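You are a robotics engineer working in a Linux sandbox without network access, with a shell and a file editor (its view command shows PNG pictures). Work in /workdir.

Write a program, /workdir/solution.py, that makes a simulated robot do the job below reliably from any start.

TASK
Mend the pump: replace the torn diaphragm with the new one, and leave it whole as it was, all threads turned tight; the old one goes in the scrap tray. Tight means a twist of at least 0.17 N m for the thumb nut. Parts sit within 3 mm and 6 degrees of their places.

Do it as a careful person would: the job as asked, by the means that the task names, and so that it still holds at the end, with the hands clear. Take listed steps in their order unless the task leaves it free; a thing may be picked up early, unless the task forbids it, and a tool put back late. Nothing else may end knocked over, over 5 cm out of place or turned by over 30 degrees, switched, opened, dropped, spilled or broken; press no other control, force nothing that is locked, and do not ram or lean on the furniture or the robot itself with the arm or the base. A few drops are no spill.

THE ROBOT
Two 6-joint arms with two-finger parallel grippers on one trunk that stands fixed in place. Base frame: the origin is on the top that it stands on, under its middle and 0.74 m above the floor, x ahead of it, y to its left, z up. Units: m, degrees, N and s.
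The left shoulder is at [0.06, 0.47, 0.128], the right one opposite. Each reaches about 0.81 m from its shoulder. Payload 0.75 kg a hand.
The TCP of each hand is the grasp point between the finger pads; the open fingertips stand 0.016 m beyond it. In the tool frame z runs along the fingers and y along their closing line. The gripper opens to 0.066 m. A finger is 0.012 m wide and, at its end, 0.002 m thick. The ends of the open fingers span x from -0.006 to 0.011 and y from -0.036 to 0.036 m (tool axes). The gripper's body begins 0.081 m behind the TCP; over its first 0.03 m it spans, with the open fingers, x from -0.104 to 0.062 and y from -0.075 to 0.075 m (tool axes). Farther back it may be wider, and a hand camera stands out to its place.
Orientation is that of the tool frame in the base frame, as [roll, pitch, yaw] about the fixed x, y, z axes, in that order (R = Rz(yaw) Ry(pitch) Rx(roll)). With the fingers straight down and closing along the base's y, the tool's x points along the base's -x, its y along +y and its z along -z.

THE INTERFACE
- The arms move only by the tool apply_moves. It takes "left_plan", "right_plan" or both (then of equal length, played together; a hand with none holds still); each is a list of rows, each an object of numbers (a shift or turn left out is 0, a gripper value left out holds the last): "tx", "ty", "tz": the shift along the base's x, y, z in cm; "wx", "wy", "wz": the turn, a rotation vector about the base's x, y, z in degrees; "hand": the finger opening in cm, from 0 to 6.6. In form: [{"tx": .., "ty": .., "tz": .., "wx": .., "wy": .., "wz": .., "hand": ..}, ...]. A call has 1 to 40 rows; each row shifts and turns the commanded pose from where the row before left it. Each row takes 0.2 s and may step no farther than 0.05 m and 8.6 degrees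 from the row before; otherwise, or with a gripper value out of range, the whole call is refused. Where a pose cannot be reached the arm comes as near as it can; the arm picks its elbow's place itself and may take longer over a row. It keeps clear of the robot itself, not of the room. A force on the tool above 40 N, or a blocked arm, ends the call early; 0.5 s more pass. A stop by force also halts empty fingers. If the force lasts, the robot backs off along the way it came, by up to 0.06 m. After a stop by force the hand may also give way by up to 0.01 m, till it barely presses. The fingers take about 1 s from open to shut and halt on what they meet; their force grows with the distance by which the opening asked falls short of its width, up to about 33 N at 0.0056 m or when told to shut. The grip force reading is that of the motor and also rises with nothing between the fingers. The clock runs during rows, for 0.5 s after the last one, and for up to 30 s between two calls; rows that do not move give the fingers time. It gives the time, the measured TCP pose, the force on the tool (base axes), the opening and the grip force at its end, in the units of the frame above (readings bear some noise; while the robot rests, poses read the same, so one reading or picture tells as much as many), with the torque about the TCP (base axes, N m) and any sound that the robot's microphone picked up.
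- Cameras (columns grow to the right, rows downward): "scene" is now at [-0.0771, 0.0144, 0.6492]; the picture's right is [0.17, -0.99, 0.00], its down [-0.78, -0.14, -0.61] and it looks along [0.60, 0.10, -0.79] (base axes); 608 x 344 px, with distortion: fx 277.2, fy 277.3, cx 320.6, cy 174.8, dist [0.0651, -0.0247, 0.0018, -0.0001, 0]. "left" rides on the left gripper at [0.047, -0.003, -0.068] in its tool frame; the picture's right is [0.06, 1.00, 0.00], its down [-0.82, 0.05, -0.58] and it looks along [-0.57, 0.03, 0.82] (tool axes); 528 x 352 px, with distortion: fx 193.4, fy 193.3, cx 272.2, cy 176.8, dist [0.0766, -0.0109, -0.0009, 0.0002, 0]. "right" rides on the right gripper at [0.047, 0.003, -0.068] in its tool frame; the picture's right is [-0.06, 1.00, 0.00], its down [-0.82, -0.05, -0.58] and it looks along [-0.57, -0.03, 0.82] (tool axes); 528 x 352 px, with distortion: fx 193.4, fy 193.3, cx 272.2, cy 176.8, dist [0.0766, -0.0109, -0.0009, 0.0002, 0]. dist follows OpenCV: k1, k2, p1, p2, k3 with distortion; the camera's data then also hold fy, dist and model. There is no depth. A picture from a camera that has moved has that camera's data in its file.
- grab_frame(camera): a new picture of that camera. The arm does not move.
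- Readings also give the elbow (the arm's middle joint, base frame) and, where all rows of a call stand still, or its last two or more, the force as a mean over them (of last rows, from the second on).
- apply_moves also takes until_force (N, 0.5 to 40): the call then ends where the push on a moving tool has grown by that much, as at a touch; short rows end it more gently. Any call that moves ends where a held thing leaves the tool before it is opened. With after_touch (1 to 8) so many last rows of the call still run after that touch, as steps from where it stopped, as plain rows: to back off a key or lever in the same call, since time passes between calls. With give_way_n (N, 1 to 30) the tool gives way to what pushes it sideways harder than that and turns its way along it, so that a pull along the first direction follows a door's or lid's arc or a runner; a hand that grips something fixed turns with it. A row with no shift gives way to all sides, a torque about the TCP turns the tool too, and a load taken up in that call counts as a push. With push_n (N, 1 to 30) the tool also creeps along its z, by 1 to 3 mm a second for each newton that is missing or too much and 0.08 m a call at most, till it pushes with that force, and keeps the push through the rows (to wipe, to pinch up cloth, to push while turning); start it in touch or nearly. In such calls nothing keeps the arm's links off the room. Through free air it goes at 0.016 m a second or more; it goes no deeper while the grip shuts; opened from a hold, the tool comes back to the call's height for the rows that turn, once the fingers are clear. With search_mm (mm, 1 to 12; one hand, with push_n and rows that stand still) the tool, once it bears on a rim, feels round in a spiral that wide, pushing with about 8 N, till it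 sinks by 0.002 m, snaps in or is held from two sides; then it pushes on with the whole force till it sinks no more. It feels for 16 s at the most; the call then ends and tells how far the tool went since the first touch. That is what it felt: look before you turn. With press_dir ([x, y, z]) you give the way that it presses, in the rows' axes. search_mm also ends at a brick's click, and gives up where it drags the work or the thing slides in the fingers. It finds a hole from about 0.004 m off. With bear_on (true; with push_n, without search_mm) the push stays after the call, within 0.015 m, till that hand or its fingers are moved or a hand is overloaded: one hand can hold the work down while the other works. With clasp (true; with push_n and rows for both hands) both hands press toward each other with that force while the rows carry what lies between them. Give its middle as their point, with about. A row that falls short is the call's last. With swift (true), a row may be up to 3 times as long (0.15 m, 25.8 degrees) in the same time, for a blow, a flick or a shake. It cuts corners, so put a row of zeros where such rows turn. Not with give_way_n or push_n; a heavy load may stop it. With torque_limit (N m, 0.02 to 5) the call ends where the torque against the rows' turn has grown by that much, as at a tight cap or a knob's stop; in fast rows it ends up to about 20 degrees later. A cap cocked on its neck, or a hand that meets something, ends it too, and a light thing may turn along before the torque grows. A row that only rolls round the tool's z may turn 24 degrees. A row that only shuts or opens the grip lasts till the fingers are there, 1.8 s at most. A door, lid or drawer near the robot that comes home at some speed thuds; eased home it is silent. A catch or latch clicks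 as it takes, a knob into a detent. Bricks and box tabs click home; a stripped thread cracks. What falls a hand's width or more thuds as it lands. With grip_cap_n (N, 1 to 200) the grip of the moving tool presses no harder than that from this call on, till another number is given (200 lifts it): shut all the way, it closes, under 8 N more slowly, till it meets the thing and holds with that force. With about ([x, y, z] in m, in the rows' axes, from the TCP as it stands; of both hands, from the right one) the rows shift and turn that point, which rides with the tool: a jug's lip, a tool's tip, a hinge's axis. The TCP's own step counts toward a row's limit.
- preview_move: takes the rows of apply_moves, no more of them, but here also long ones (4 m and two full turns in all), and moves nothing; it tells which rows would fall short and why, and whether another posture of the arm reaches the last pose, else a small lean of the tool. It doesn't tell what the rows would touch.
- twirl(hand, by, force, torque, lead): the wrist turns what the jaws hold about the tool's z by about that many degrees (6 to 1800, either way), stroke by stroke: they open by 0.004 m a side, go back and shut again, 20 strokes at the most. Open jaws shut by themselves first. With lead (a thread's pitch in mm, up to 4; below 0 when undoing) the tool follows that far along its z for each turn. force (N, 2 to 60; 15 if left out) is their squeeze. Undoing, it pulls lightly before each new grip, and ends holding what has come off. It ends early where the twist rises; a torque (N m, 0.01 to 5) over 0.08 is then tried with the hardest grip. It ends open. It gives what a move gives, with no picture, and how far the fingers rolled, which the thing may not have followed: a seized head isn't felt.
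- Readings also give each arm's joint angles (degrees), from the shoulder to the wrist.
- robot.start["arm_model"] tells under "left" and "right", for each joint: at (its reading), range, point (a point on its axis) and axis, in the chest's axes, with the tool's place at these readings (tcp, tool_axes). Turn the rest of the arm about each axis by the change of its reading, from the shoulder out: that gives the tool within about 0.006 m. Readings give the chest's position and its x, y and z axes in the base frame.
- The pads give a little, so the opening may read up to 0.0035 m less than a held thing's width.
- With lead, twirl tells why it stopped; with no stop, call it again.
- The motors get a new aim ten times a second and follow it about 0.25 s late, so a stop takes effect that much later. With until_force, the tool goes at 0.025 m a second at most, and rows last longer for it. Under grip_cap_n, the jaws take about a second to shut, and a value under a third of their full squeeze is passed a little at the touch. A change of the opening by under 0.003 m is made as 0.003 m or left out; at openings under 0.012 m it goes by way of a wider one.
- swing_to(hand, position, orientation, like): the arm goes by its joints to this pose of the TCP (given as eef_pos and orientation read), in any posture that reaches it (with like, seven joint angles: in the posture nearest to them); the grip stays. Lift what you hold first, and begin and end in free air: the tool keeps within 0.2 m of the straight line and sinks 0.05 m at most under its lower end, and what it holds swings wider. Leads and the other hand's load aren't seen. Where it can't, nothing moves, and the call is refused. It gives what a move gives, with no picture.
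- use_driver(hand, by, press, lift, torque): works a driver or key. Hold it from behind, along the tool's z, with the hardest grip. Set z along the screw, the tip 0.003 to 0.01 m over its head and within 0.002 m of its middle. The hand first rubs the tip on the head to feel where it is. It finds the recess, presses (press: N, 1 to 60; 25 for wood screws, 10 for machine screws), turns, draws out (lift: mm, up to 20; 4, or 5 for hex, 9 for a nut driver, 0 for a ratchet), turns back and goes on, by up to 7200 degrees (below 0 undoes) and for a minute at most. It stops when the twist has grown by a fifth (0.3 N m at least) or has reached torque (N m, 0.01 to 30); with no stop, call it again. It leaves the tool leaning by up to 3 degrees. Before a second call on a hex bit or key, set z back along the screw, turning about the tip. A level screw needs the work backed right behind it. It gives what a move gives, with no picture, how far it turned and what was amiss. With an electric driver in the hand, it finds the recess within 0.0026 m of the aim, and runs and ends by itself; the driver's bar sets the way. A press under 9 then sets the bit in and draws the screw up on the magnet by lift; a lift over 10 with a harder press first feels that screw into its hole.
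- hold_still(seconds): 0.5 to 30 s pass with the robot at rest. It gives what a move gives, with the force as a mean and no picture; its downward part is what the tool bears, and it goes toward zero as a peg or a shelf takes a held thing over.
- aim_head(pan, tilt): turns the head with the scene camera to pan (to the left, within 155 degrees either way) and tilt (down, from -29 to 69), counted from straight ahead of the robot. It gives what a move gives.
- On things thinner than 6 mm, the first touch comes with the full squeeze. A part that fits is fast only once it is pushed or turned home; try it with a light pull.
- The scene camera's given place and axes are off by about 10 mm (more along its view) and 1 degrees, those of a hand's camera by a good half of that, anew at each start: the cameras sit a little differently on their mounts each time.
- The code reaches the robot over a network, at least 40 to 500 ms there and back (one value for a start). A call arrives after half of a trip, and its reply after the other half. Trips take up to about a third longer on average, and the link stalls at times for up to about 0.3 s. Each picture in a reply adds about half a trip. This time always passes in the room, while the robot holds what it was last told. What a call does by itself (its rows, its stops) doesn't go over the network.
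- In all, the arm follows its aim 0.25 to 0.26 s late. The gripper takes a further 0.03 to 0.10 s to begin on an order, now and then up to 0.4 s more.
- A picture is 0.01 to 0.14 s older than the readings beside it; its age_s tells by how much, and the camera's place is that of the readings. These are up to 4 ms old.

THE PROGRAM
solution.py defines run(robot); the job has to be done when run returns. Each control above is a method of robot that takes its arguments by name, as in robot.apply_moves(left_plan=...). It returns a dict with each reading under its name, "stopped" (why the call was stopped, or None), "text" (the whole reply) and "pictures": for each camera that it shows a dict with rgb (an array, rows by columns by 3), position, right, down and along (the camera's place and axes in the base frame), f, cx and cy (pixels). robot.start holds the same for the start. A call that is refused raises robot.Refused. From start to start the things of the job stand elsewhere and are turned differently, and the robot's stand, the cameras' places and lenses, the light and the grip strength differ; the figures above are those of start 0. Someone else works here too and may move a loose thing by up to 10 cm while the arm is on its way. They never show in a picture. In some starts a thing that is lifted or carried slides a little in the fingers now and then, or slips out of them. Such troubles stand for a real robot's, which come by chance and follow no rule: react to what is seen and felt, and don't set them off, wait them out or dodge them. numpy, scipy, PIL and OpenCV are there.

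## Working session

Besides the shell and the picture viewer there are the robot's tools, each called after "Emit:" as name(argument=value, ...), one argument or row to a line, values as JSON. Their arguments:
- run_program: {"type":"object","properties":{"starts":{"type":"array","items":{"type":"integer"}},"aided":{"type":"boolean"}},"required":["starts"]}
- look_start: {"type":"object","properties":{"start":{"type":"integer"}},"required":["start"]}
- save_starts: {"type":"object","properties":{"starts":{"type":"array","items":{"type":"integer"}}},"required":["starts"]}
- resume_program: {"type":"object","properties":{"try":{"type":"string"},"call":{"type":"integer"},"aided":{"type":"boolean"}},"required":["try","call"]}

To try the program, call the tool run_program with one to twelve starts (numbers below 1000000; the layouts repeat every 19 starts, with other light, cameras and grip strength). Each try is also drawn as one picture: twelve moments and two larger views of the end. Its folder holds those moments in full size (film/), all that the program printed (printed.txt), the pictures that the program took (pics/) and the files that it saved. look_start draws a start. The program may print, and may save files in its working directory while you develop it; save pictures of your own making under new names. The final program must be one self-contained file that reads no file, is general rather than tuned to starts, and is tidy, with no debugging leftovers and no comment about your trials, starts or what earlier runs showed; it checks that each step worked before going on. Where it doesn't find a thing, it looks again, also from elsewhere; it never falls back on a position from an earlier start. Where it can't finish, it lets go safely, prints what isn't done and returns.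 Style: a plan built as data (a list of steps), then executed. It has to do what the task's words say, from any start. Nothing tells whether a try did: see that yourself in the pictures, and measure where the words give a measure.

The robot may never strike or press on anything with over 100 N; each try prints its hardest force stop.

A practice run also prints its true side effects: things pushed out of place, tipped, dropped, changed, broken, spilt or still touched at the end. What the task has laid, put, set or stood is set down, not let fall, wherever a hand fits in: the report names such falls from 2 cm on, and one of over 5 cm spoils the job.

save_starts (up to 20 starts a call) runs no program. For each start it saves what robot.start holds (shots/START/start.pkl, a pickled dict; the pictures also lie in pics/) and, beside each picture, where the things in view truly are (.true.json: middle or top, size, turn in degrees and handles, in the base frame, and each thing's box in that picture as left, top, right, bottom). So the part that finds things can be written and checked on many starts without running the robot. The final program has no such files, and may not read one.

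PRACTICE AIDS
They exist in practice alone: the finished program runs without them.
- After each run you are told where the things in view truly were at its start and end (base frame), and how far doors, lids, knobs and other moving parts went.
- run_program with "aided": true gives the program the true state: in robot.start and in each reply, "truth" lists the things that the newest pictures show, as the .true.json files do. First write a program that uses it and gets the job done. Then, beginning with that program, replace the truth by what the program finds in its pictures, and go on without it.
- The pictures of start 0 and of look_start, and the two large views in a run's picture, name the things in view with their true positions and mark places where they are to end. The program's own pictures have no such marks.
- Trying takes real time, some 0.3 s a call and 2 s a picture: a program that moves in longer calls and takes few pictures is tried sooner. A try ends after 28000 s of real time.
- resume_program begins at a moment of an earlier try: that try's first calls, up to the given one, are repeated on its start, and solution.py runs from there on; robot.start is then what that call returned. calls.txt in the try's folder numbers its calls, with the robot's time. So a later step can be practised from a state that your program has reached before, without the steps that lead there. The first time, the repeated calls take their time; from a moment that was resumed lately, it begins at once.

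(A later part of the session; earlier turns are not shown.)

```bash
cd /workdir && cat src/e_*.py src/f_*.py
```

```text
# ---------------------------------------------------------------- an arm

JOINTS = [0, 1, 3, 4, 5, 6]
PAD_MIDDLE = 0.002


class Chain:
    """The kinematics of an arm's six moving joints, in radians."""

    def __init__(self, start, side):
        model = start["arm_model"][side]
        chest = frame(start["chest position"], np.array(start["chest axes"]).T)
        self.zero, self.limits = np.radians(model["at"])[JOINTS], np.radians(model["range"])[JOINTS]
        self.points = carry(chest, np.array(model["point"])[JOINTS])
        axes = np.array(model["axis"])[JOINTS] @ chest[:3, :3].T
        self.axes = axes / np.linalg.norm(axes, axis=1)[:, None]
        self.tool = chest @ frame(model["tcp"], Rotation.from_matrix(np.array(model["tool_axes"]).T).as_matrix())
        self.shoulder = self.points[1]
        self.anticlockwise = -np.sign(self.axes[5] @ self.tool[:3, 2])

    def links(self, joints):
        """The tool's pose, and a point on each joint with its axis."""
        moved, points, axes = np.eye(4), [], []
        for point, axis, angle in zip(self.points, self.axes, joints - self.zero):
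            points.append(carry(moved, point))
            axes.append(moved[:3, :3] @ axis)
            rotation = turn(axis * angle)
            moved = moved @ frame(point - rotation @ point, rotation)
        return moved @ self.tool, np.array(points), np.array(axes)

    def pose(self, joints):
        return self.links(joints)[0]

    def jacobian(self, joints):
        pose, points, axes = self.links(joints)
        return pose, np.vstack([np.cross(axes, pose[:3, 3] - points).T, axes.T])

    def solve(self, pose, joints):
        for _ in range(30):
            reached, moves = self.jacobian(joints)
            step = np.linalg.solve(moves.T @ moves + 1e-6 * np.eye(6), moves.T @ apart(pose, reached))
            joints = joints + step * 0.4 / max(np.abs(step).max(), 0.4)
            if np.abs(step).max() < 1e-5:
                break
        return joints

    def bearing(self, place):
        return np.degrees(np.arctan2(*(place - self.shoulder)[1::-1]))

    def posture(self, pose):
        """Joints with the elbow up that reach a pose with room to spare and without swinging outward, or None."""
        wrist, (ahead, aside, _) = carry(pose, np.array([0, 0, -0.2])), pose[:3, 3] - self.shoulder
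        outboard = self.bearing(wrist) * np.sign(self.shoulder[1]) > 25
        over_own_base = np.hypot(ahead - np.clip(ahead, -0.07, 0), aside) < 0.15
        if outboard or over_own_base or not 0.2 < np.linalg.norm(wrist - self.shoulder) < 0.597:
            return None
        joints = np.radians([self.bearing(wrist) * self.axes[0, 2], 10, 90, 0, 80, 0])
        joints[5] = np.radians(wrap(yaw_of(pose) - yaw_of(self.pose(joints)))) * self.anticlockwise
        joints = self.solve(pose, joints)
        low, high = self.limits.T + np.radians([[6], [-6]])
        most_bend = 113 if abs(joints[5]) > np.pi / 2 else 180
        fits = np.all((low < joints) & (joints < high)) and 15 < np.degrees(joints[4]) < most_bend
        return joints if fits and np.abs(apart(pose, self.pose(joints))).max() < 1e-3 else None


class Calibration:
    """Kalman filter for what an arm's readings miss.

    Its state: joint offsets, the camera's place on the tool, and the poses of the pump and of one loose thing.
    """
    SLOTS = {"pump": slice(12, 18), "loose": slice(18, 24)}

    def __init__(self, chain, mount):
        self.chain, self.nominal_mount = chain, mount
        self.anchors = dict.fromkeys(self.SLOTS, np.eye(4))
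        self.state = np.zeros(24)
        self.spread = np.diag(np.r_[0.015, 0.015, 0.015, 0.04, 0.04, 0.04, [0.005] * 3, [0.008] * 3, [0] * 12] ** 2)

    def tool(self, joints):
        return self.chain.pose(joints + self.state[:6])

    def mount(self):
        return self.nominal_mount @ twist(self.state[6:12])

    def place(self, slot):
        return self.anchors[slot] @ twist(self.state[self.SLOTS[slot]])

    def expect(self, slot, pose, height_error, lean_error):
        """Start afresh with a thing near this pose."""
        part, axes = self.SLOTS[slot], np.kron(np.eye(2), pose[:3, :3])
        errors = np.array([0.02, 0.02, height_error, lean_error, lean_error, 0.15])
        self.anchors = {**self.anchors, slot: pose}
        self.state[part], self.spread[part], self.spread[:, part] = 0, 0, 0
        self.spread[part, part] = axes.T @ np.diag(errors ** 2) @ axes

    def linearise(self, slot, joints, state):
        """A slot's pose in the camera's frame (None: the tool's), its slopes, and what the state can't explain."""
        def seen(x):
            in_camera = inv(self.nominal_mount @ twist(x[6:12]))
            if slot is None:
                return in_camera
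            return in_camera @ inv(self.chain.pose(joints + x[:6])) @ self.anchors[slot] @ twist(x[self.SLOTS[slot]])
        pose = seen(state)
        lever = np.eye(6)
        lever[:3, 3:] = -np.cross(AXES, (inv(pose) @ inv(self.mount()))[:3, 3]).T
        wobble = lever @ np.diag(np.repeat([0.0004, 0.0015], 3) ** 2) @ lever.T * (1 if slot else 0.01)
        return pose, slopes(lambda step: untwist(inv(pose) @ seen(state + step)), 24), wobble

    def predict(self, slot, joints):
        pose, moves, wobble = self.linearise(slot, joints, self.state)
        return pose, moves @ self.spread @ moves.T + wobble

    def update(self, slot, joints, fit):
        state = self.state
        for _ in range(3):
            pose, moves, wobble = self.linearise(slot, joints, state)
            noise = np.linalg.inv(fit.information + np.eye(6)) + wobble
            gain = self.spread @ moves.T @ np.linalg.inv(moves @ self.spread @ moves.T + noise)
            state = self.state + gain @ (untwist(inv(pose) @ fit.pose) + moves @ (state - self.state))
        kept = np.eye(24) - gain @ moves
        self.state, self.spread = state, kept @ self.spread @ kept.T + gain @ noise @ gain.T


class Friction:
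    """Kalman filter for how far each soft joint rests from its command: a sag, and a lag either way."""
    LAG = np.radians([0.15, 0.90, 0.47, 0.11, 0.15, 0.10])

    def __init__(self):
        self.state = np.r_[np.radians([0, -1, -0.25, 0, 0, 0]), self.LAG]
        self.spread = np.diag(np.radians([0.1, 0.3, 0.3, 0.15, 0.15, 0.1, 0.03, 0.1, 0.07, 0.03, 0.03, 0.03]) ** 2)

    def lead(self, way):
        return self.state[:6] + way * self.state[6:]

    def learn(self, way, travel, lead):
        far = np.abs(travel).max()
        self.spread += np.diag(np.r_[0.0003 + min(far, 0.5) * np.array([8, 20, 15, 12, 12, 6]) / 1000,
                                     (0.005 + 0.15 * min(far, 1)) * self.LAG] ** 2)
        for joint in np.flatnonzero(way):
            moves = np.r_[np.eye(6)[joint], np.eye(6)[joint] * way]
            miss = np.clip(lead[joint] - moves @ self.state, *np.radians([-1.5, 1.5]))
            if abs(travel[joint]) > np.radians(0.08) or miss * way[joint] > 0:
                gain = self.spread @ moves / (moves @ self.spread @ moves + np.radians(0.05) ** 2)
                self.state += gain * miss
                self.spread -= np.outer(gain, moves @ self.spread)
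        self.state[6:] = np.clip(self.state[6:], 0.5 * self.LAG, 1.6 * self.LAG)


def finger_corners(gap, side):
    """Corners of a finger that the hand's camera sees, in the tool's frame."""
    corners = [(0.0088, 0, 0.016), (-0.00105, 0, 0.016), (-0.02317, 0.00619, -0.045),
               (0.00883, 0.0017, 0.016), (0.01704, 0.0199, -0.025)]
    return (corners + AXES[1] * gap / 2) * (1, side, 1)


def fingers_shape(gap):
    shape = Shape()
    for side in (-1, 1):
        corners = finger_corners(gap, side)
        for a, b, count in ((0, 1, 8), (1, 2, 40), (3, 4, 30)):
            shape.line(corners[a], corners[b], count, np.array([1, 0, -1.0]))
    return shape


class Arm:
    """Moves one arm to where it truly is meant to be, and takes its pictures."""

    def __init__(self, robot, side):
        self.robot, self.side = robot, side
        self.chain, self.friction = Chain(robot.start, side), Friction()
        camera = View(robot.start["pictures"][side]).place
        self.calibration = Calibration(self.chain, inv(self.read_pose(robot.start)) @ camera)
        self.load = self.grip = self.command = None
        self.way, self.grip_seen, self.finger_quality = np.zeros(6), False, 0.92
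        self.read(robot.start)
        self.find_fingers(robot.start["pictures"][side])

    def read_pose(self, reply):
        axes = Rotation.from_euler("xyz", reply[self.side + "_orientation"], degrees=True).as_matrix()
        return frame(reply[self.side + "_eef_pos"], axes)

    def read(self, reply):
        joints = np.radians(reply[self.side + "_joint angles"])[JOINTS]
        self.joints = (joints + self.chain.solve(self.read_pose(reply), joints)) / 2
        self.gap = reply[self.side + "_finger_gap"]
        self.lift, self.torque = reply[self.side + "_force"][2], reply[self.side + "_torque"][2]

    @property
    def pose(self):
        return self.calibration.tool(self.joints)

    def reach_to(self, pose):
        return span(frame(self.chain.shoulder), pose)

    def posture(self, pose):
        joints = self.chain.posture(pose)
        return None if joints is None else joints - self.calibration.state[:6]

    def take_command(self):
        """Give the arm a known command where it stands; at the start and after a stop it has none."""
        if self.command is None:
            command = self.joints + self.friction.lead(0)
            pose = self.chain.pose(command)
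            self.read(self.robot.swing_to(
                hand=self.side, position=pose[:3, 3].tolist(), like=np.insert(np.degrees(command), 2, 0).tolist(),
                orientation=Rotation.from_matrix(pose[:3, :3]).as_euler("xyz", degrees=True).tolist()))
            self.command, self.way = command, np.zeros(6)

    def play(self, commands, opening=None, wait=0, **options):
        """Run through joint commands, one a row; the fingers move after some. False if a torque limit ended it."""
        poses = [self.chain.pose(command) for command in [self.command, *commands]]
        steps = [apart(b, a) * np.repeat([100, 180 / np.pi], 3) for a, b in zip(poses, poses[1:])]
        rows = [dict(zip(("tx", "ty", "tz", "wx", "wy", "wz"), step.tolist())) for step in steps]
        if opening is not None:
            rows[wait:] = [dict(row, hand=100 * opening) for row in rows[wait:]]
        for first in range(0, len(rows), 40):
            self.command = None
            reply = self.robot.apply_moves(**{self.side + "_plan": rows[first:first + 40]}, **options)
            self.read(reply)
            if self.load and (self.gap < self.load.kind.width - 0.008 or "left the tool" in reply["text"]):
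                lost, self.load = self.load, None
                lost.place(self.pose @ self.grip, astray=True)
                raise Setback(f"the {lost.name} slipped out of the fingers")
            if reply["stopped"] and "torque_limit" in options:
                return False
            if reply["stopped"] or "out of reach" in reply["text"]:
                raise Setback(f"the {self.side} arm was stopped: {reply['stopped'] or 'out of reach'}")
        self.command = commands[-1]
        return True

    def follow(self, path, free=True):
        """Lead each joint along a path by its sag and its lag; in free air, learn both on arrival."""
        self.take_command()
        before, aim, way, commands = self.joints, self.joints, np.zeros(6), []
        for joints in path:
            moving = np.abs(joints - aim) > np.radians(0.025)
            way, aim = np.where(moving, np.sign(joints - aim), way), np.where(moving, joints, aim)
            commands.append(np.where(way, aim + self.friction.lead(way), self.command))
        self.play(commands + commands[-1:] * 2)
        self.way = np.where(way, way, self.way)
        if free:
            self.friction.learn(way, self.joints - before, self.command - self.joints)

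    def sweep(self, joints):
        """Go to a posture with all joints turning evenly."""
        poses = [self.chain.pose(q) for q in np.linspace(self.joints, joints, 9)]
        steps = np.array([apart(b, a) for a, b in zip(poses, poses[1:])])
        rows = 8 * max(np.linalg.norm(steps[:, :3], axis=1).max() / 0.025,
                       np.linalg.norm(steps[:, 3:], axis=1).max() / np.radians(6))
        shares = np.r_[0.3, 1:int(rows) + 2] / (int(rows) + 1)
        self.follow(self.joints + np.outer(shares, joints - self.joints))

    def move(self, pose, step=0.012, free=True):
        """Go to a nearby pose in a straight line."""
        start, offsets = self.pose, self.calibration.state[:6]
        way = apart(pose, start)
        rows = int(max(np.linalg.norm(way[:3]) / step, np.linalg.norm(way[3:]) / np.radians(5))) + 1
        path = [self.joints + offsets]
        for row in range(rows):
            path.append(self.chain.solve(between(start, pose, (row + 1) / rows), path[-1]))
        self.follow(path[1:] - offsets, free)

    def settle(self, pose, level=0.0004, height=0.0012):
        """Creep on to a pose, sparing the two stiff joints where the wrist can make up for them."""
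        allowed = np.r_[level, level, height, [np.radians(0.4)] * 3]
        for _ in range(6):
            reached, moves = self.chain.jacobian(self.joints + self.calibration.state[:6])
            miss, moves = apart(pose, reached) / allowed, moves / allowed[:, None]
            if np.linalg.norm(miss) < 1.4:
                return
            options = []
            for stiff in ((), (1,), (2,), (1, 2)):
                used, step = [0, *stiff, 3, 4, 5], np.zeros(6)
                step[used] = np.linalg.lstsq(moves[:, used], miss, rcond=None)[0]
                jolt = sum(np.sum((moves[:, j] * np.radians(0.05 if step[j] * self.way[j] > 0 else 0.12)) ** 2)
                           for j in stiff)
                options.append((np.sum((moves @ step - miss) ** 2) + jolt, step))
            self.follow([self.joints + min(options, key=lambda option: option[0])[1]])

    def lower(self, pose, push=9):
        """Go straight down in steps, shorter where the arm is stiff. Returns how far above a pose it came to bear."""
        aim = height = self.pose[2, 3] - pose[2, 3]
        idle, step = max(self.lift, 0), min(0.008 * self.reach_to(pose), 0.0035)
        while height > 0.0015 and height - aim < 2 * step and self.lift < idle + push:
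            aim = max(aim - step, 0) if aim > 0.0015 else aim - 0.002
            self.move(shifted(pose, UP * aim), 0.02, free=False)
            height, idle = self.pose[2, 3] - pose[2, 3], min(idle, max(self.lift, 0))
        return height

    def fingers(self, opening, force=None):
        """Set the fingers, with the joints eased first so that the hand neither presses nor creeps."""
        self.take_command()
        self.way = np.zeros(6)
        self.play([self.joints + self.friction.lead(0)] * 4, opening, 2, **({"grip_cap_n": force} if force else {}))

    def roll(self, by, **options):
        """Turn the last joint's command alone, by degrees anticlockwise from above."""
        self.take_command()
        goal = self.command + np.eye(6)[5] * np.radians(by) * self.chain.anticlockwise
        return self.play(np.linspace(self.command, goal, int(abs(by) / 23) + 2)[1:], **options)

    @property
    def rolled(self):
        return np.degrees(self.joints[5]) * self.chain.anticlockwise

    def find_fingers(self, picture):
        """Learn how the camera sits against the fingers; each picture that fails lowers the demand on the next."""
        if self.finger_quality and not self.load:
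            fit = self.observe(View(picture), None, fingers_shape(self.gap), self.finger_quality,
                               tries=24, reach=24, enough=2)
            self.finger_quality = None if fit else self.finger_quality - 0.04

    def look(self):
        """A picture from the hand, with the fingers masked."""
        picture = self.robot.grab_frame(camera=self.side)["pictures"][self.side]
        self.find_fingers(picture)
        mount = self.calibration.mount()
        view = View(picture, self.pose @ mount)
        for side, edge in ((-1, 0), (1, view.width)):
            tip, far_tip, root, ridge_tip, ridge = view.project(carry(inv(mount), finger_corners(self.gap, side)))
            root = far_tip + (root - far_tip) * (view.height - far_tip[1]) / (root[1] - far_tip[1])
            knee = ridge_tip + (ridge - ridge_tip) * 35 / max(ridge[1] - ridge_tip[1], 12)
            corners = [ridge_tip, tip, far_tip, root, (edge, view.height), (edge, knee[1] - 8), knee]
            cv2.fillPoly(view.mask, [np.rint(corners).astype(np.int32)], 1)
        view.mask = cv2.dilate(view.mask, np.ones((7, 7), np.uint8))
        return view

    def covers(self):
        """What the hand holds, as it stands before the camera."""
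        return [(self.load.kind.shape, inv(self.calibration.mount()) @ self.grip)] if self.load else []

    def observe(self, view, slot, shape, least=0.6, **options):
        """Fit a shape where the calibration expects it, and learn from a good fit."""
        fit = measure(view, shape, *self.calibration.predict(slot, self.joints), self.covers(), **options)
        if fit.quality < least:
            return None
        self.calibration.update(slot, self.joints, fit)
        return fit

    def hold(self, thing, pose):
        """Note that the pads have shut on a thing at this pose, which centres it and turns it square."""
        kind, grip = thing.kind, inv(self.pose) @ pose
        pitch = np.degrees(np.arctan2(grip[0, 2], grip[2, 2]))
        yaw = 0 if kind is NUT else 90 * round(yaw_of(pitched(-pitch) @ grip) / 90)
        self.grip = frame(carry(grip, UP * kind.middle) * (1, 0, 1)) @ pitched(pitch) @ upright(-UP * kind.middle, yaw)
        self.load, self.grip_seen, thing.tried = thing, True, []
        thing.place()

    def see_grip(self, view):
        """Measure how the load sits in the fingers, where it may have slid or swung. Returns by how much it has."""
        kind, grip, mount = self.load.kind, self.grip, self.calibration.mount()
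        pivot, down, fits = frame(carry(grip, UP * kind.middle)), -self.pose[2, :3] * (1, 0, 1), []
        moves = slopes(lambda step: untwist(inv(grip) @ pivot @ twist(step) @ inv(pivot) @ grip), 6)
        for slide, swing, handicap in ((0, 0.015, 0), (0.007, 0.015, 0.06), (0.007, 0.25, 0.15)):
            spread = np.diag(np.square([0.001, 0.001, 0.001, 0.015, swing, 0.04]))
            spread[:3, :3] += np.outer(down, down) * slide ** 2
            guess = inv(mount) @ shifted(grip, down * slide)
            fit = measure(view, kind.shape, guess, moves @ spread @ moves.T, tries=24 if slide else 6)
            fits.append((fit.quality - handicap, fit))
            if fits[-1][0] > 0.72:
                break
        fit = max(fits, key=lambda scored: scored[0])[1]
        self.grip_seen = fit.quality > 0.55
        self.grip = mount @ fit.pose if self.grip_seen else grip
        return distance(self.grip, grip)

    def look_past_load(self):
        """A picture that checks the grip, and then has the load masked."""
        view = self.look()
        self.see_grip(view)
        view.hide(*self.covers()[0])
        return view

    @property
    def holds_square(self):
        kind = self.load.kind
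        slid = np.linalg.norm(carry(self.grip, UP * kind.middle) - (PAD_MIDDLE, 0, kind.depth))
        return self.grip_seen and slid < 0.008 and lean_of(DOWNWARD @ self.grip) < 9


# ---------------------------------------------------------------- keeping clear

Block = namedtuple("Block", "pose centre half rounding")
BENCH = Block(np.eye(4), -UP, np.array([9, 9, 1.0]), 0.025)
POLE = [Block(np.eye(4), UP * 0.02, UP * 0.02, 0.058),
        Block(frame((-0.095, 0, 0.345), turn((0, -0.333, 0))), np.zeros(3), UP * 0.29, 0.038)]
BEYOND_SHOULDERS = [Block(np.eye(4), AXES[1] * side * 0.68, np.array([0.15, 0.1, 0.9]), 0.0) for side in (-1, 1)]
BOARD = frame((0, -0.028, 0.1325), turn((-0.477, 0, 0)))
LEVELS = [(0.09, 0.6), (0.14, 0.6), (0.21, 0.6), (0.26, 0.6), (0.33, 0.6), (0.22, 0.3), (0.33, 0.3)]
SHEET = Shape().box(0.235, 0.02, -0.174, 0.174, (0, 0, 0), edges="")


def leaflet_blocks(pose):
    return [Block(pose @ BOARD, np.array([0, 0.03, 0]), np.array([0.21, 0.03, 0.149]), 0.02),
            Block(pose, UP * 0.01, np.array([0.21, 0.0965, 0.01]), 0.02)]


def shell(low, high):
    """Points on the faces of a box."""
    axes = [np.linspace(a, b, int((b - a) / 0.014) + 2) for a, b in zip(low, high)]
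    points = np.array(list(product(*axes)))
    return points[(np.isclose(points, low) | np.isclose(points, high)).any(1)]


GRIPPER = np.vstack([shell((-0.03, -0.076, -0.103), (0.03, 0.076, -0.068)),
                     shell((0.03, -0.014, -0.092), (0.063, 0.014, -0.064)),
                     shell((-0.108, -0.026, -0.145), (-0.03, 0.026, -0.09)),
                     shell((-0.033, -0.033, -0.2), (0.033, 0.033, -0.1))])
FINGER = np.vstack([np.linspace(a, b, 7) for a, b in (
    ((0.009, 0.003, 0.016), (0.028, 0.034, -0.06)), ((-0.002, 0.003, 0.016), (-0.028, 0.034, -0.06)),
    ((0.003, 0, 0.016), (0, 0, -0.06)))])


def headroom(tool):
    """How far the gripper's body is above the bench."""
    return carry(tool, GRIPPER)[:, 2].min()


def clearances(arm, postures, blocks, gap=0.066):
    """For each posture, the least distance from the arm, its hand and its load to the blocks."""
    hand = [GRIPPER] + [(FINGER + AXES[1] * gap / 2) * (1, side, 1) for side in (-1, 1)]
    for centre, half, rounding in arm.load.kind.shape.solids() if arm.load else ():
        hand.append(carry(arm.grip, shell(centre - half - 0.8 * rounding, centre + half + 0.8 * rounding)))
    hand, bodies = np.vstack(hand), []
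    for joints in postures:
        pose, points, _ = arm.chain.links(joints + arm.calibration.state[:6])
        bodies.append(np.vstack([carry(pose, hand), *np.linspace(points[1:4], points[2:5], 10)]))
    bodies, thickness = np.array(bodies), np.r_[np.zeros(len(hand)), np.full(30, 0.035)]
    least = np.full(len(bodies), np.inf)
    for pose, centre, half, rounding in blocks:
        beyond = np.abs(carry(inv(pose), bodies) - centre) - half
        outside = np.linalg.norm(np.maximum(beyond, 0), axis=2) + np.minimum(beyond.max(2), 0)
        least = np.minimum(least, (outside - thickness).min(1) - rounding)
    return least


def room(arm, poses, blocks, gap=0.066):
    """The clearance at the tightest of some tool poses; below zero if one is out of reach."""
    postures = [arm.posture(pose) for pose in poses]
    return -1 if any(joints is None for joints in postures) else clearances(arm, postures, blocks, gap).min()


def choose(arm, options, blocks, gap=0.066, least=0.004):
    """Of (tool pose, handicap, value) options, the value whose pose has most room, straight down to it."""
    best = (-np.inf, None)
    for pose, handicap, value in sorted(options, key=lambda option: option[1]):
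        if 0.03 - handicap > best[0] and (posture := arm.posture(pose)) is not None:
            clear = room(arm, [shifted(pose, UP * height) for height in (0, 0.02, 0.045)], blocks, gap)
            merit = min(clear, 0.03) - handicap - 0.002 * abs(posture[5]) - 0.001 * abs(posture[5] - arm.joints[5])
            if clear > least and merit > best[0]:
                best = (merit, value)
    return best[1]


def raised(arm, joints, height, reach):
    """A posture with the same bearing and roll, the fingers down, at least so high and at most so far out."""
    chain, place = arm.chain, arm.chain.pose(joints)[:3, 3]
    lifted, outward = np.r_[place[:2], max(place[2], height)], (place - chain.shoulder) * (1, 1, 0)
    yaw = chain.bearing(place) + np.degrees(joints[5]) * chain.anticlockwise
    for inward in np.arange(max(1 - reach / np.linalg.norm(outward), 0), 0.7, 0.04):
        if (posture := chain.posture(fingers_down(lifted - outward * inward, yaw))) is not None:
            return posture
    return None


def cheapest_path(arm, stops, blocks, least):
    """The way from the first posture to the second through others; a leg is checked only once it is wanted."""
    def tolls(postures):
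        clear = clearances(arm, postures, blocks, arm.gap)
        return np.where(clear > least, 20 * ramp(clear, 0.03, -0.07) ** 2, np.inf)

    stops = np.array([q for q in stops if q is not None])
    lengths = np.linalg.norm((stops[:, None] - stops) * (0.45, 0.45, 0.35, 0.2, 0.2, 0.1), axis=2)
    costs, checked = 0.03 + lengths + np.add.outer(*[tolls(stops) / 2] * 2), lengths < 0.02
    for _ in range(800):
        path, onward = [0], dijkstra(costs + 0.1 * lengths * ~checked, indices=1, return_predecessors=True)[1]
        while onward[path[-1]] >= 0:
            path.append(onward[path[-1]])
        legs = [leg for leg in zip(path, path[1:]) if not checked[leg]]
        if not legs:
            return list(stops[path[1:]])
        a, b = min(legs, key=min)
        costs[[a, b], [b, a]] += tolls(np.linspace(stops[a], stops[b], int(lengths[a, b] / 0.02) + 2)[1:-1]).sum()
        checked[[a, b], [b, a]] = True
    return []


def best_route(arm, goal, blocks):
    """Postures that lead to the goal, short and clear: over the two ends or, failing that, by stops all about."""
    ends, blocks, chance = [arm.joints, goal], blocks + [BENCH], np.random.default_rng(0)
    at_ends = clearances(arm, ends, blocks, arm.gap).min() - 0.003
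    stops = ends + [raised(arm, np.r_[a[:5], b[5]], *level) for a, b in product(ends, ends) for level in LEVELS]
    about = (raised(arm, end + chance.normal(size=6) * (0.3, 0, 0, 0, 0, 0.7), *chance.uniform((0, 0.25), (0.33, 0.9)))
             for end in ends * 70)
    return (cheapest_path(arm, stops, blocks, min(at_ends, 0.012))
            or cheapest_path(arm, [*stops, *about], blocks, min(at_ends, 0.003)))
```

```bash
cd /workdir && sed -n 1,420p src/g_*.py
```

```text
# ---------------------------------------------------------------- the bench: getting about and finding things

class Bench:
    """What is known of the bench, and the means to get about on it and to learn more."""

    def __init__(self, robot):
        self.robot = robot
        self.arms = [Arm(robot, side) for side in ("left", "right")]
        self.nuts = [Thing(f"{which} nut", NUT, seat) for which, seat in zip(("first", "second"), NUT_SEATS)]
        self.head = Thing("head", HEAD, HEAD_SEAT)
        self.torn = Thing("torn diaphragm", DIAPHRAGM, DIAPHRAGM_SEAT)
        self.new = Thing("new diaphragm", DIAPHRAGM, DIAPHRAGM_SEAT)
        self.new.place(laid=True, astray=True)
        self.things = [*self.nuts, self.head, self.torn, self.new]
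        self.fitter = self.pump = self.tray = self.leaflet = self.free = None
        self.resting = set()

    def other(self, arm):
        return self.arms[arm is self.arms[0]]

    def holder(self, thing):
        return next((arm for arm in self.arms if arm.load is thing), None)

    def loose(self, but=None):
        return [thing for thing in self.things if thing.pose is not None and not thing.astray and thing is not but]

    def assembly(self):
        return Shape((STAND, np.zeros(3)), *((t.kind.shape, t.seat) for t in self.things if t.seat is not None))

    def over_pump(self, pose):
        return span(pose, self.pump) < 0.07 and pose[2, 3] > 0.09

    def blocks(self, but=None, pump=True):
        placed = [(t.kind.shape, t.pose) for t in self.loose(but)] + [(TRAY, self.tray)]
        placed += [(self.assembly(), self.pump)] * pump
        blocks = [Block(pose, *solid) for shape, pose in placed if pose is not None for solid in shape.solids()]
        return blocks + POLE + BEYOND_SHOULDERS + ([] if self.leaflet is None else leaflet_blocks(self.leaflet))

    def travel(self, arm, pose):
        """Take one arm to a pose while the other rests."""
        self.rest(self.other(arm))
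        self.resting.discard(arm)
        self.journey(arm, pose)

    def gets_to(self, arm, pose):
        """Travel to a pose if there is a way."""
        try:
            self.travel(arm, pose)
        except NoWay:
            return False
        return True

    def journey(self, arm, pose):
        goal = arm.posture(pose)
        route = [] if goal is None else best_route(arm, goal, self.blocks())
        if not route:
            raise NoWay(f"the {arm.side} arm has no clear way")
        for joints in route:
            arm.sweep(joints)
            if np.linalg.norm(apart(arm.calibration.tool(joints), arm.pose)[:3]) > 0.02:
                arm.command = None
                raise Setback(f"the {arm.side} arm fell short")

    def rest(self, arm):
        if arm not in self.resting:
            self.journey(arm, fingers_down(arm.chain.shoulder * (1, 1, 0) + (0.24, 0, 0.335), 0))
            self.resting.add(arm)

    def rest_both(self):
        for arm in self.arms:
            self.rest(arm)

    # ---- looking from the head

    def scan(self, pans, tilt=62):
        views = []
        for pan in pans:
            self.robot.aim_head(pan=pan, tilt=tilt)
            views.append(View(self.robot.grab_frame(camera="scene")["pictures"]["scene"]))
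        return views

    def find_leaflet(self):
        views = [View(self.robot.start["pictures"]["scene"])] + self.scan((-130, -65, 0, 65, 130))
        score, pose = search(views, leaflet_cues(), (0.1, 0), 0.75, 0.01, range(0, 360, 4), count=1)[0]
        self.leaflet = pose if score > 0.48 else None

    def spot(self, cues, step, yaws, least, views=()):
        """Yields (pose, view) of likely finds, best first, from more and more turns of the head."""
        for pans, tilt in ((None, 0), ((0,), 62), ((45, -45), 55), ((90, -90), 66)):
            if pans:
                self.rest_both()
                views = self.scan(pans, tilt)
            hits = [(*hit, view) for view in views for hit in search([view], cues, (0.2, 0), 0.62, step, yaws)]
            yield from (hit[1:] for hit in sorted(hits, key=lambda hit: -hit[0]) if hit[0] > least)

    def find_tray(self, views=()):
        pose, _ = next(self.spot(TRAY_CUES, 0.005, range(0, 180, 6), 0.4, views), (None, None))
        if pose is None:
            raise Setback("the scrap tray is not to be seen")
        self.tray = pose

    def survey(self):
        """Find the pump and the tray, and note for each place how far the bare bench reaches round it."""
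        self.rest_both()
        views = self.scan((50, -50, 0))
        self.pump, _ = next(self.spot(PUMP_CUES, 0.003, range(0, 360, 10), 0.62, views), (None, None))
        if self.pump is None:
            raise Setback("the pump is not to be seen")
        self.find_tray(views)
        grid = level_grid((0.2, 0), 60, 0.01, 0.0)
        green = sum(top_view([view], "green", grid)[0] for view in views) > 0.5
        green = cv2.morphologyEx(green.astype(np.uint8), cv2.MORPH_CLOSE, np.ones((2, 2), np.uint8))
        self.free = np.c_[grid[..., :2].reshape(-1, 2), cv2.distanceTransform(green, cv2.DIST_L2, 5).ravel() * 0.01]
        self.fitter = min(self.arms, key=lambda arm: arm.reach_to(self.pump))

    # ---- looking at the pump from the hand

    def round_the_pump(self):
        """Yields the fitting hand's pictures of the pump from one side after another."""
        arm = self.fitter
        bearing = arm.chain.bearing(self.pump[:3, 3])
        for turned, back, height in ((0, 0.03, 0.25), (70, 0.03, 0.22), (140, 0.02, 0.2), (-60, 0.04, 0.2),
                                     (-130, 0.02, 0.2), (0, 0.05, 0.195), (35, 0.06, 0.23), (-30, 0.0, 0.22)):
            pose = fingers_down((*self.pump[:2, 3], height), bearing + turned) @ frame((back, 0, 0))
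            if room(arm, [pose], self.blocks()) > 0.012 and self.gets_to(arm, pose):
                yield arm.look()

    def measure_pump(self):
        """Look at the pump from several sides, which calibrates the fitting arm and places the leaflet better."""
        views = []
        for view in self.round_the_pump():
            if self.see_pump(view, 0.65) if views else self.first_sight(view):
                views.append(view)
            if len(views) == 6:
                break
        if len(views) < 3:
            raise Setback("the pump could not be measured")
        if self.leaflet is not None:
            yaws = yaw_of(self.leaflet) + np.arange(-6, 7, 1.5)
            score, pose = search(views, leaflet_cues(), self.leaflet[:2, 3], 0.04, 0.004, yaws, count=1)[0]
            self.leaflet = pose if score > 0.62 else self.leaflet

    def first_sight(self, view):
        """Find the pump in a hand's picture, and which way its arrow points."""
        arm, options = self.fitter, dict(pinned=at(0.15, circle(0.02, 2)), tries=40)
        score, pose = search([view], PUMP_CUES, self.pump[:2, 3], 0.07, 0.002, range(0, 360, 6), count=1)[0]
        arm.calibration.expect("pump", pose, 0.002, 0.004)
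        fit = measure(view, self.assembly(), *arm.calibration.predict("pump", arm.joints), **options)
        if score < 0.4 or fit.quality < 0.65:
            return None
        arm.calibration.expect("pump", pose @ facing(HEAD, view, fit.pose @ frame(HEAD_SEAT)), 0.002, 0.004)
        return self.see_pump(view, 0.65, **options)

    def see_pump(self, view, least=0.6, **options):
        fit = self.fitter.observe(view, "pump", self.assembly(), least, **options)
        self.pump = self.fitter.calibration.place("pump")
        return fit

    def see_seated(self, thing, view):
        """Whether a part shows at its home on the pump. If so it is noted there, a nut at the height seen."""
        self.see_pump(view)
        kind, play = thing.kind, THREAD_LENGTH / 2 * (thing.kind is NUT)
        seated = inv(view.place) @ self.pump @ frame(thing.home + UP * play)
        errors = [0.0007, 0.0007, 0.001 + play, 0.02, 0.02, 0.02]
        fit = measure(view, kind.shape, seated, np.diag(np.square(errors)))
        miss = untwist(inv(seated) @ fit.pose)
        if fit.quality < (0.52 if kind is NUT else 0.64) or np.hypot(*miss[:2]) > 0.0025 or abs(miss[2]) > 0.003 + play:
            return False
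        thing.place(seat=thing.home + UP * (play + np.clip(miss[2], -play, play)))
        return True

    def see_askew(self, thing, view):
        """Whether a part hangs askew on a stud. A nut is then noted as on its thread; the next grip rights it."""
        if thing.kind is not NUT:
            return self.see_fallen(self.fitter, thing, view, thing.pose)
        tip, errors = thing.home + UP * THREAD_LENGTH, [0.002, 0.002, 0.003, 0.3, 0.3, 0.02]
        fit = measure(view, NUT.shape, inv(view.place) @ self.pump @ frame(tip), np.diag(np.square(errors)), tries=40)
        if askew := fit.quality > 0.72:
            thing.place(seat=tip)
        return askew

    def check_seat(self, thing):
        if not self.see_seated(thing, self.fitter.look()):
            thing.place(self.pump @ frame(thing.seat), astray=True)
            raise Setback(f"the {thing.name} does not show on its seat")

    # ---- looking for loose things

    def on_bench(self, pose):
        outline = cv2.convexHull(self.free[self.free[:, 2] > 0.015, :2].astype(np.float32))
        return cv2.pointPolygonTest(outline, pose[:2, 3].tolist(), True) > -0.01

    def may_be(self, thing, pose, view):
        """False for a find that is another thing, rests on nothing, or lies behind the pump or the leaflet."""
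        pump, eye, top = self.assembly(), view.place[:3, 3], pose[None, :3, 3] + UP * 0.015
        screens = [(pump, self.pump)] + [(NUT.shape, self.pump @ frame(seat)) for seat in NUT_SEATS]
        screens += [] if self.leaflet is None else [(SHEET, self.leaflet @ BOARD)]
        if any(shape.hides(carry(inv(place), eye), carry(inv(place), top))[0] for shape, place in screens):
            return False
        spot = (inv(self.pump) @ pose)[:2, 3]
        floors = [centre[2] + half[2] for centre, half in pump.boxes if np.all(np.abs(spot) < half[:2])] or [0]
        rests = self.on_bench(pose) and (thing.kind is not NUT or np.abs(np.array(floors) - pose[2, 3]).min() < 0.003)
        others = [(t, t.pose) for t in self.loose(thing)]
        others += [(nut, self.pump @ frame(nut.seat)) for nut in self.nuts if nut.seat is not None]
        return rests and all(span(pose, place) > 0.4 * (thing.kind.width + t.kind.width) for t, place in others
                             if thing.kind is NUT or thing.kind is t.kind)

    def see_loose(self, arm, thing, view, place):
        """Search a picture for a loose thing round a place, and measure it. True if it is there."""
        kind = thing.kind
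        if kind is not NUT and not thing.laid:
            return self.see_fallen(arm, thing, view, place)
        hits = search([view], kind.cues, place[:2, 3], 0.14, 0.0015, kind.yaws)
        for centre, half in () if thing.laid else self.assembly().boxes:
            hits += search([view], kind.cues, self.pump[:2, 3], 0.09, 0.0015, kind.yaws, centre[2] + half[2])
        for score, pose in sorted(hits, key=lambda hit: span(hit[1], place) - hit[0]):
            if score > 0.45 and self.may_be(thing, pose, view):
                votes = 0
                if not thing.laid:
                    lies, votes = nut_lies(view, pose[:3, 3])
                    votes += 0.8 * thing.votes * (span(pose, thing.pose) < 0.04)
                    pose = lies[votes.argmax()]
                arm.calibration.expect("loose", pose, *((0.002, 0.007) if thing.laid else (0.005, 0.08)))
                if self.track(arm, thing, view, pinned=at(kind.middle, circle(0.015, 2)), tries=48):
                    thing.votes = votes
                    return True
        return False

    def see_fallen(self, arm, thing, view, place):
        """Measure a flat part in each lie that a picture suggests, on the studs or on the bench, and keep the best."""
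        kind, pinned, finds = thing.kind, at(thing.kind.middle, circle(0.015, 2)), []
        if self.over_pump(place):
            hits = search_tipped(view, kind, self.pump[:2, 3], 0.04, STUD_TIP - 0.02, faces=[1])
        else:
            hits = search_tipped(view.without(self.assembly(), self.pump), kind, place[:2, 3], 0.14)
            hits = (hit for hit in hits if self.may_be(thing, hit[1], view))
        for score, pose in sorted((hit for hit in hits if hit[0] > 0.55), key=lambda hit: -hit[0])[:10]:
            arm.calibration.expect("loose", pose, 0.008, 0.15)
            fit = measure(view, kind.shape, *arm.calibration.predict("loose", arm.joints), pinned=pinned, tries=24)
            pose = view.place @ fit.pose
            ground, shown = top_view([view], "ground", carry(pose, at(kind.middle, border(0.018, 0.018, 5)))[None])
            if fit.quality > 0.75 and np.mean(shown - ground) > 0.75:
                finds.append((fit.quality + 0.3 * score + 0.08 * (abs(wrap(lean_of(pose), 90)) < 9), pose))
        if finds:
            arm.calibration.expect("loose", max(finds, key=lambda find: find[0])[1], 0.008, 0.15)
        return bool(finds and self.track(arm, thing, view, pinned=pinned))

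    def track(self, arm, thing, view, **options):
        """Measure a loose thing where the arm expects it, and which way round it lies."""
        fit = arm.observe(view, "loose", thing.kind.shape, **options)
        if fit:
            thing.pose, thing.astray = arm.calibration.place("loose") @ facing(thing.kind, view, fit.pose), False
            thing.last_view = view
        return fit

    def see_again(self, arm, thing, least=0.6):
        """Look once more at a thing that this arm has just seen. True if it lies where and as it did."""
        before, view = thing.pose, arm.look()
        seen = self.track(arm, thing, view, least=least) or self.see_loose(arm, thing, view, before)
        same = bool(seen) and span(thing.pose, before) < 0.012 and thing.pose[:3, 2] @ before[:3, 2] > 0.87
        thing.laid &= same
        return same

    def viewpoints(self, arm, place):
        """Yields clear tool poses, best first, from which the hand's camera sees a place."""
        options, blocks, pump = [], self.blocks(), self.assembly()
        patch = carry(inv(self.pump), at(0.015, circle(0.025, 6)) + place[:3, 3])
        for yaw, (back, height) in product(range(0, 360, 30), ((0.055, 0.11), (0.01, 0.11), (0.09, 0.17),
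                                                               (0.02, 0.17), (0.03, 0.22), (0.14, 0.22))):
            pose = fingers_down(place[:3, 3] + UP * height, yaw) @ frame((back, 0, 0))
            if (posture := arm.posture(pose)) is not None:
                hidden = pump.hides((inv(self.pump) @ pose @ arm.calibration.mount())[:3, 3], patch, 0.003).mean()
                options.append((height + abs(back - height / 2) + 0.02 * abs(posture[5]) + 0.4 * hidden, pose))
        return (pose for _, pose in sorted(options, key=lambda o: o[0]) if room(arm, [pose], blocks) > 0.02)

    def round_about(self, arm, place, *tried):
        """Yields the hand's pictures of a place from side after side, at first well away from those tried."""
        for least in (80, 25):
            for pose in self.viewpoints(arm, place):
                side = yaw_of(pose @ DOWNWARD)
                if all(abs(wrap(side - other)) > least for other in tried):
                    tried += (side,)
                    if self.gets_to(arm, pose):
                        yield arm.look()

    def confirm(self, arm, thing):
        """See a fallen thing from a second side, which tells how it lies and unmasks what only looked like it."""
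        found, side = thing.pose, np.degrees(np.arctan2(*apart(thing.pose, thing.last_view.place)[1::-1]))
        for view in islice(self.round_about(arm, found, side), 2):
            seen = thing.kind is not NUT and self.track(arm, thing, view, least=0.7, tries=32)
            if (seen or self.see_loose(arm, thing, view, found)) and span(thing.pose, found) < 0.02:
                return True
        return False

    def sight(self, arm, thing, place, sides=2):
        """Go and look round a place for a loose thing, from other sides if the first shows nothing."""
        last = thing.pose
        for view in islice(self.round_about(arm, place), sides):
            if self.see_loose(arm, thing, view, place) and (thing.laid or self.confirm(arm, thing)):
                return True
            thing.pose, thing.astray = last, True
        return False

    def guesses(self, thing):
        """Yields places to look at, each with a number of sides: the last one, the head's finds, and all round."""
        kind, tried = thing.kind, []
        if thing.pose is not None:
            yield frame(thing.pose[:3, 3] * (1, 1, 0)), 3
        for pose, view in self.spot(kind.cues, 0.0025, kind.yaws, 0.7):
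            if len(tried) < 5 and self.may_be(thing, pose, view) and all(span(pose, t) > 0.05 for t in tried):
                tried.append(pose)
                yield pose, 2
        centre = (self.pump if thing.pose is None else thing.pose)[:2, 3]
        for place in filter(self.on_bench, map(frame, at(0, circle(0.17, 6, centre), circle(0.34, 10, centre)))):
            yield place, 1

    def find(self, thing):
        """Look for a thing that is astray: on the pump if it was lost over that, and then on the bench."""
        if not thing.astray:
            return
        if thing.pose is not None and self.over_pump(thing.pose):
            for view in islice(self.round_the_pump(), 3):
                if self.see_seated(thing, view) or self.see_askew(thing, view):
                    return
        for place, sides in self.guesses(thing):
            if self.sight(min(self.arms, key=lambda arm: arm.reach_to(place)), thing, place, sides):
                return
        raise Setback(f"the {thing.name} is not to be seen")


# ---------------------------------------------------------------- the job: taking, laying down and fitting

CARRY_FORCE, SPIN_FORCE, FULL_FORCE = 16, 10, 200
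PITCHES, HEADROOM, ELBOW_ROOM = (0, -22, 22, -32, 32, -40, 40), 0.015, 0.045
PROBES = [(0, 0), (0, 0), *circle(0.0016, 6), *circle(0.003, 6)]
NUT_GRASP_HEIGHT, NUT_CLEARED = 0.022, 0.034
TIGHT, AIMED_TWIST = 0.2, 0.25


def by_ports(kind, yaw):
    """Whether a grasp takes the head by the faces that bear its ports."""
    return kind is HEAD and yaw % 180 != 0


def grasp(kind, pose, yaw, pitch=0.0):
    """The tool's pose on a thing that lies at a pose, with the fingertips off the ground and beside any port."""
    middle = pose @ upright(UP * kind.middle, yaw)
    level = middle @ pitched(np.degrees(np.arctan2(middle[2, 0], middle[2, 2])))
    tool = level @ pitched(pitch) @ fingers_down((PAD_MIDDLE, 0, kind.depth), 0)
    if by_ports(kind, yaw):
        tool = shifted(tool, middle[:3, 0] * np.copysign(0.017, 0.1 - tool[:3, 2] @ middle[:3, 0]))
    tips = np.vstack([finger_corners(kind.opening, side)[:2] for side in (-1, 1)])
    return shifted(tool, UP * max(heights(kind, pose).min() + 0.003 - carry(tool, tips)[:, 2].min(), 0))


def best_lie(kind, grip):
    """The most upright lie that the hand can give a thing it holds so: its pose as it is let go, and then at rest."""
    for tilt, more, spin in product(kind.tilts, (0, 6, 12, 18), kind.spins):
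        tool = (pose := lying(kind, UP * 0, 0, tilt + more, spin)) @ inv(grip)
        if abs(tool[2, 1]) < 0.15 and headroom(tool) > HEADROOM:
            return pose, lying(kind, UP * 0, 0, tilt, spin)
    raise Setback("the load cannot be set down as it is held")


def turns_up(nut):
    return (nut.seat[2] - nut.home[2]) / THREAD_LENGTH * THREAD_TURNS


def seat_after(nut, turns):
    """Where a nut sits once it is turned up its thread by so many turns more."""
    return nut.home + UP * THREAD_LENGTH * np.clip((turns_up(nut) + turns) / THREAD_TURNS, 0, 1)


def covered(view, colour, place, cells):
    """The share of the ground round a place that shows in a picture and is not of a colour."""
    layer, shown = top_view([view], colour, level_grid(place[:2, 3], cells, 0.004, 0.003))
    return np.mean((layer < 0.2) & (shown > 0))


class Job(Bench):
    """The actions that the plan is made of. Each goes on from wherever things are, so it can be tried again."""

    def descend(self, arm, pose, top):
        """Bring the open fingers down round something whose top is at this height."""
        arm.move(above := shifted(pose, UP * max(top + 0.022 - pose[2, 3], 0)))
        arm.settle(above, 0.0008, 0.002)
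        short = arm.lower(pose)
        if short > 0.007:
            raise Setback("the fingers stopped short on the way down")
        arm.settle(shifted(pose, UP * short * (short > 0.002)), 0.0007)

    def shut_on(self, arm, thing, pose, force=CARRY_FORCE):
        arm.fingers(0, force)
        if abs(arm.gap - thing.kind.width) > 0.004:
            arm.fingers(thing.kind.opening)
            thing.place(pose, astray=True)
            raise Setback(f"the fingers missed the {thing.name}")

    def let_go(self, arm, rise):
        thing, arm.load = arm.load, None
        arm.fingers(thing.kind.opening)
        arm.move(shifted(arm.pose, UP * rise))

    def seating(self, thing, grip):
        """The pose on the pump, if any, to which the fitting arm can bring a thing that it holds so."""
        places = [upright(thing.home, yaw) for yaw in thing.kind.same]
        return choose(self.fitter, [(self.pump @ place @ inv(grip), 0, place) for place in places],
                      self.blocks(but=thing, pump=False), thing.kind.opening)

    def serves(self, arm, thing, pose, yaw):
        """Whether a grasp will do for what comes next: to right a thing that is tipped over, or else to fit it."""
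        kind = thing.kind
        if lean_of(pose) > 60:
            return kind is not HEAD or by_ports(kind, yaw)
        if kind is NUT or by_ports(kind, yaw) or arm is not self.fitter:
            return not by_ports(kind, yaw)
        return self.seating(thing, inv(grasp(kind, np.eye(4), yaw))) is not None

    def grasps(self, arm, thing, pose):
        """Options for taking a thing: best with the fingers down or half way to its axis, and from a side untried."""
```

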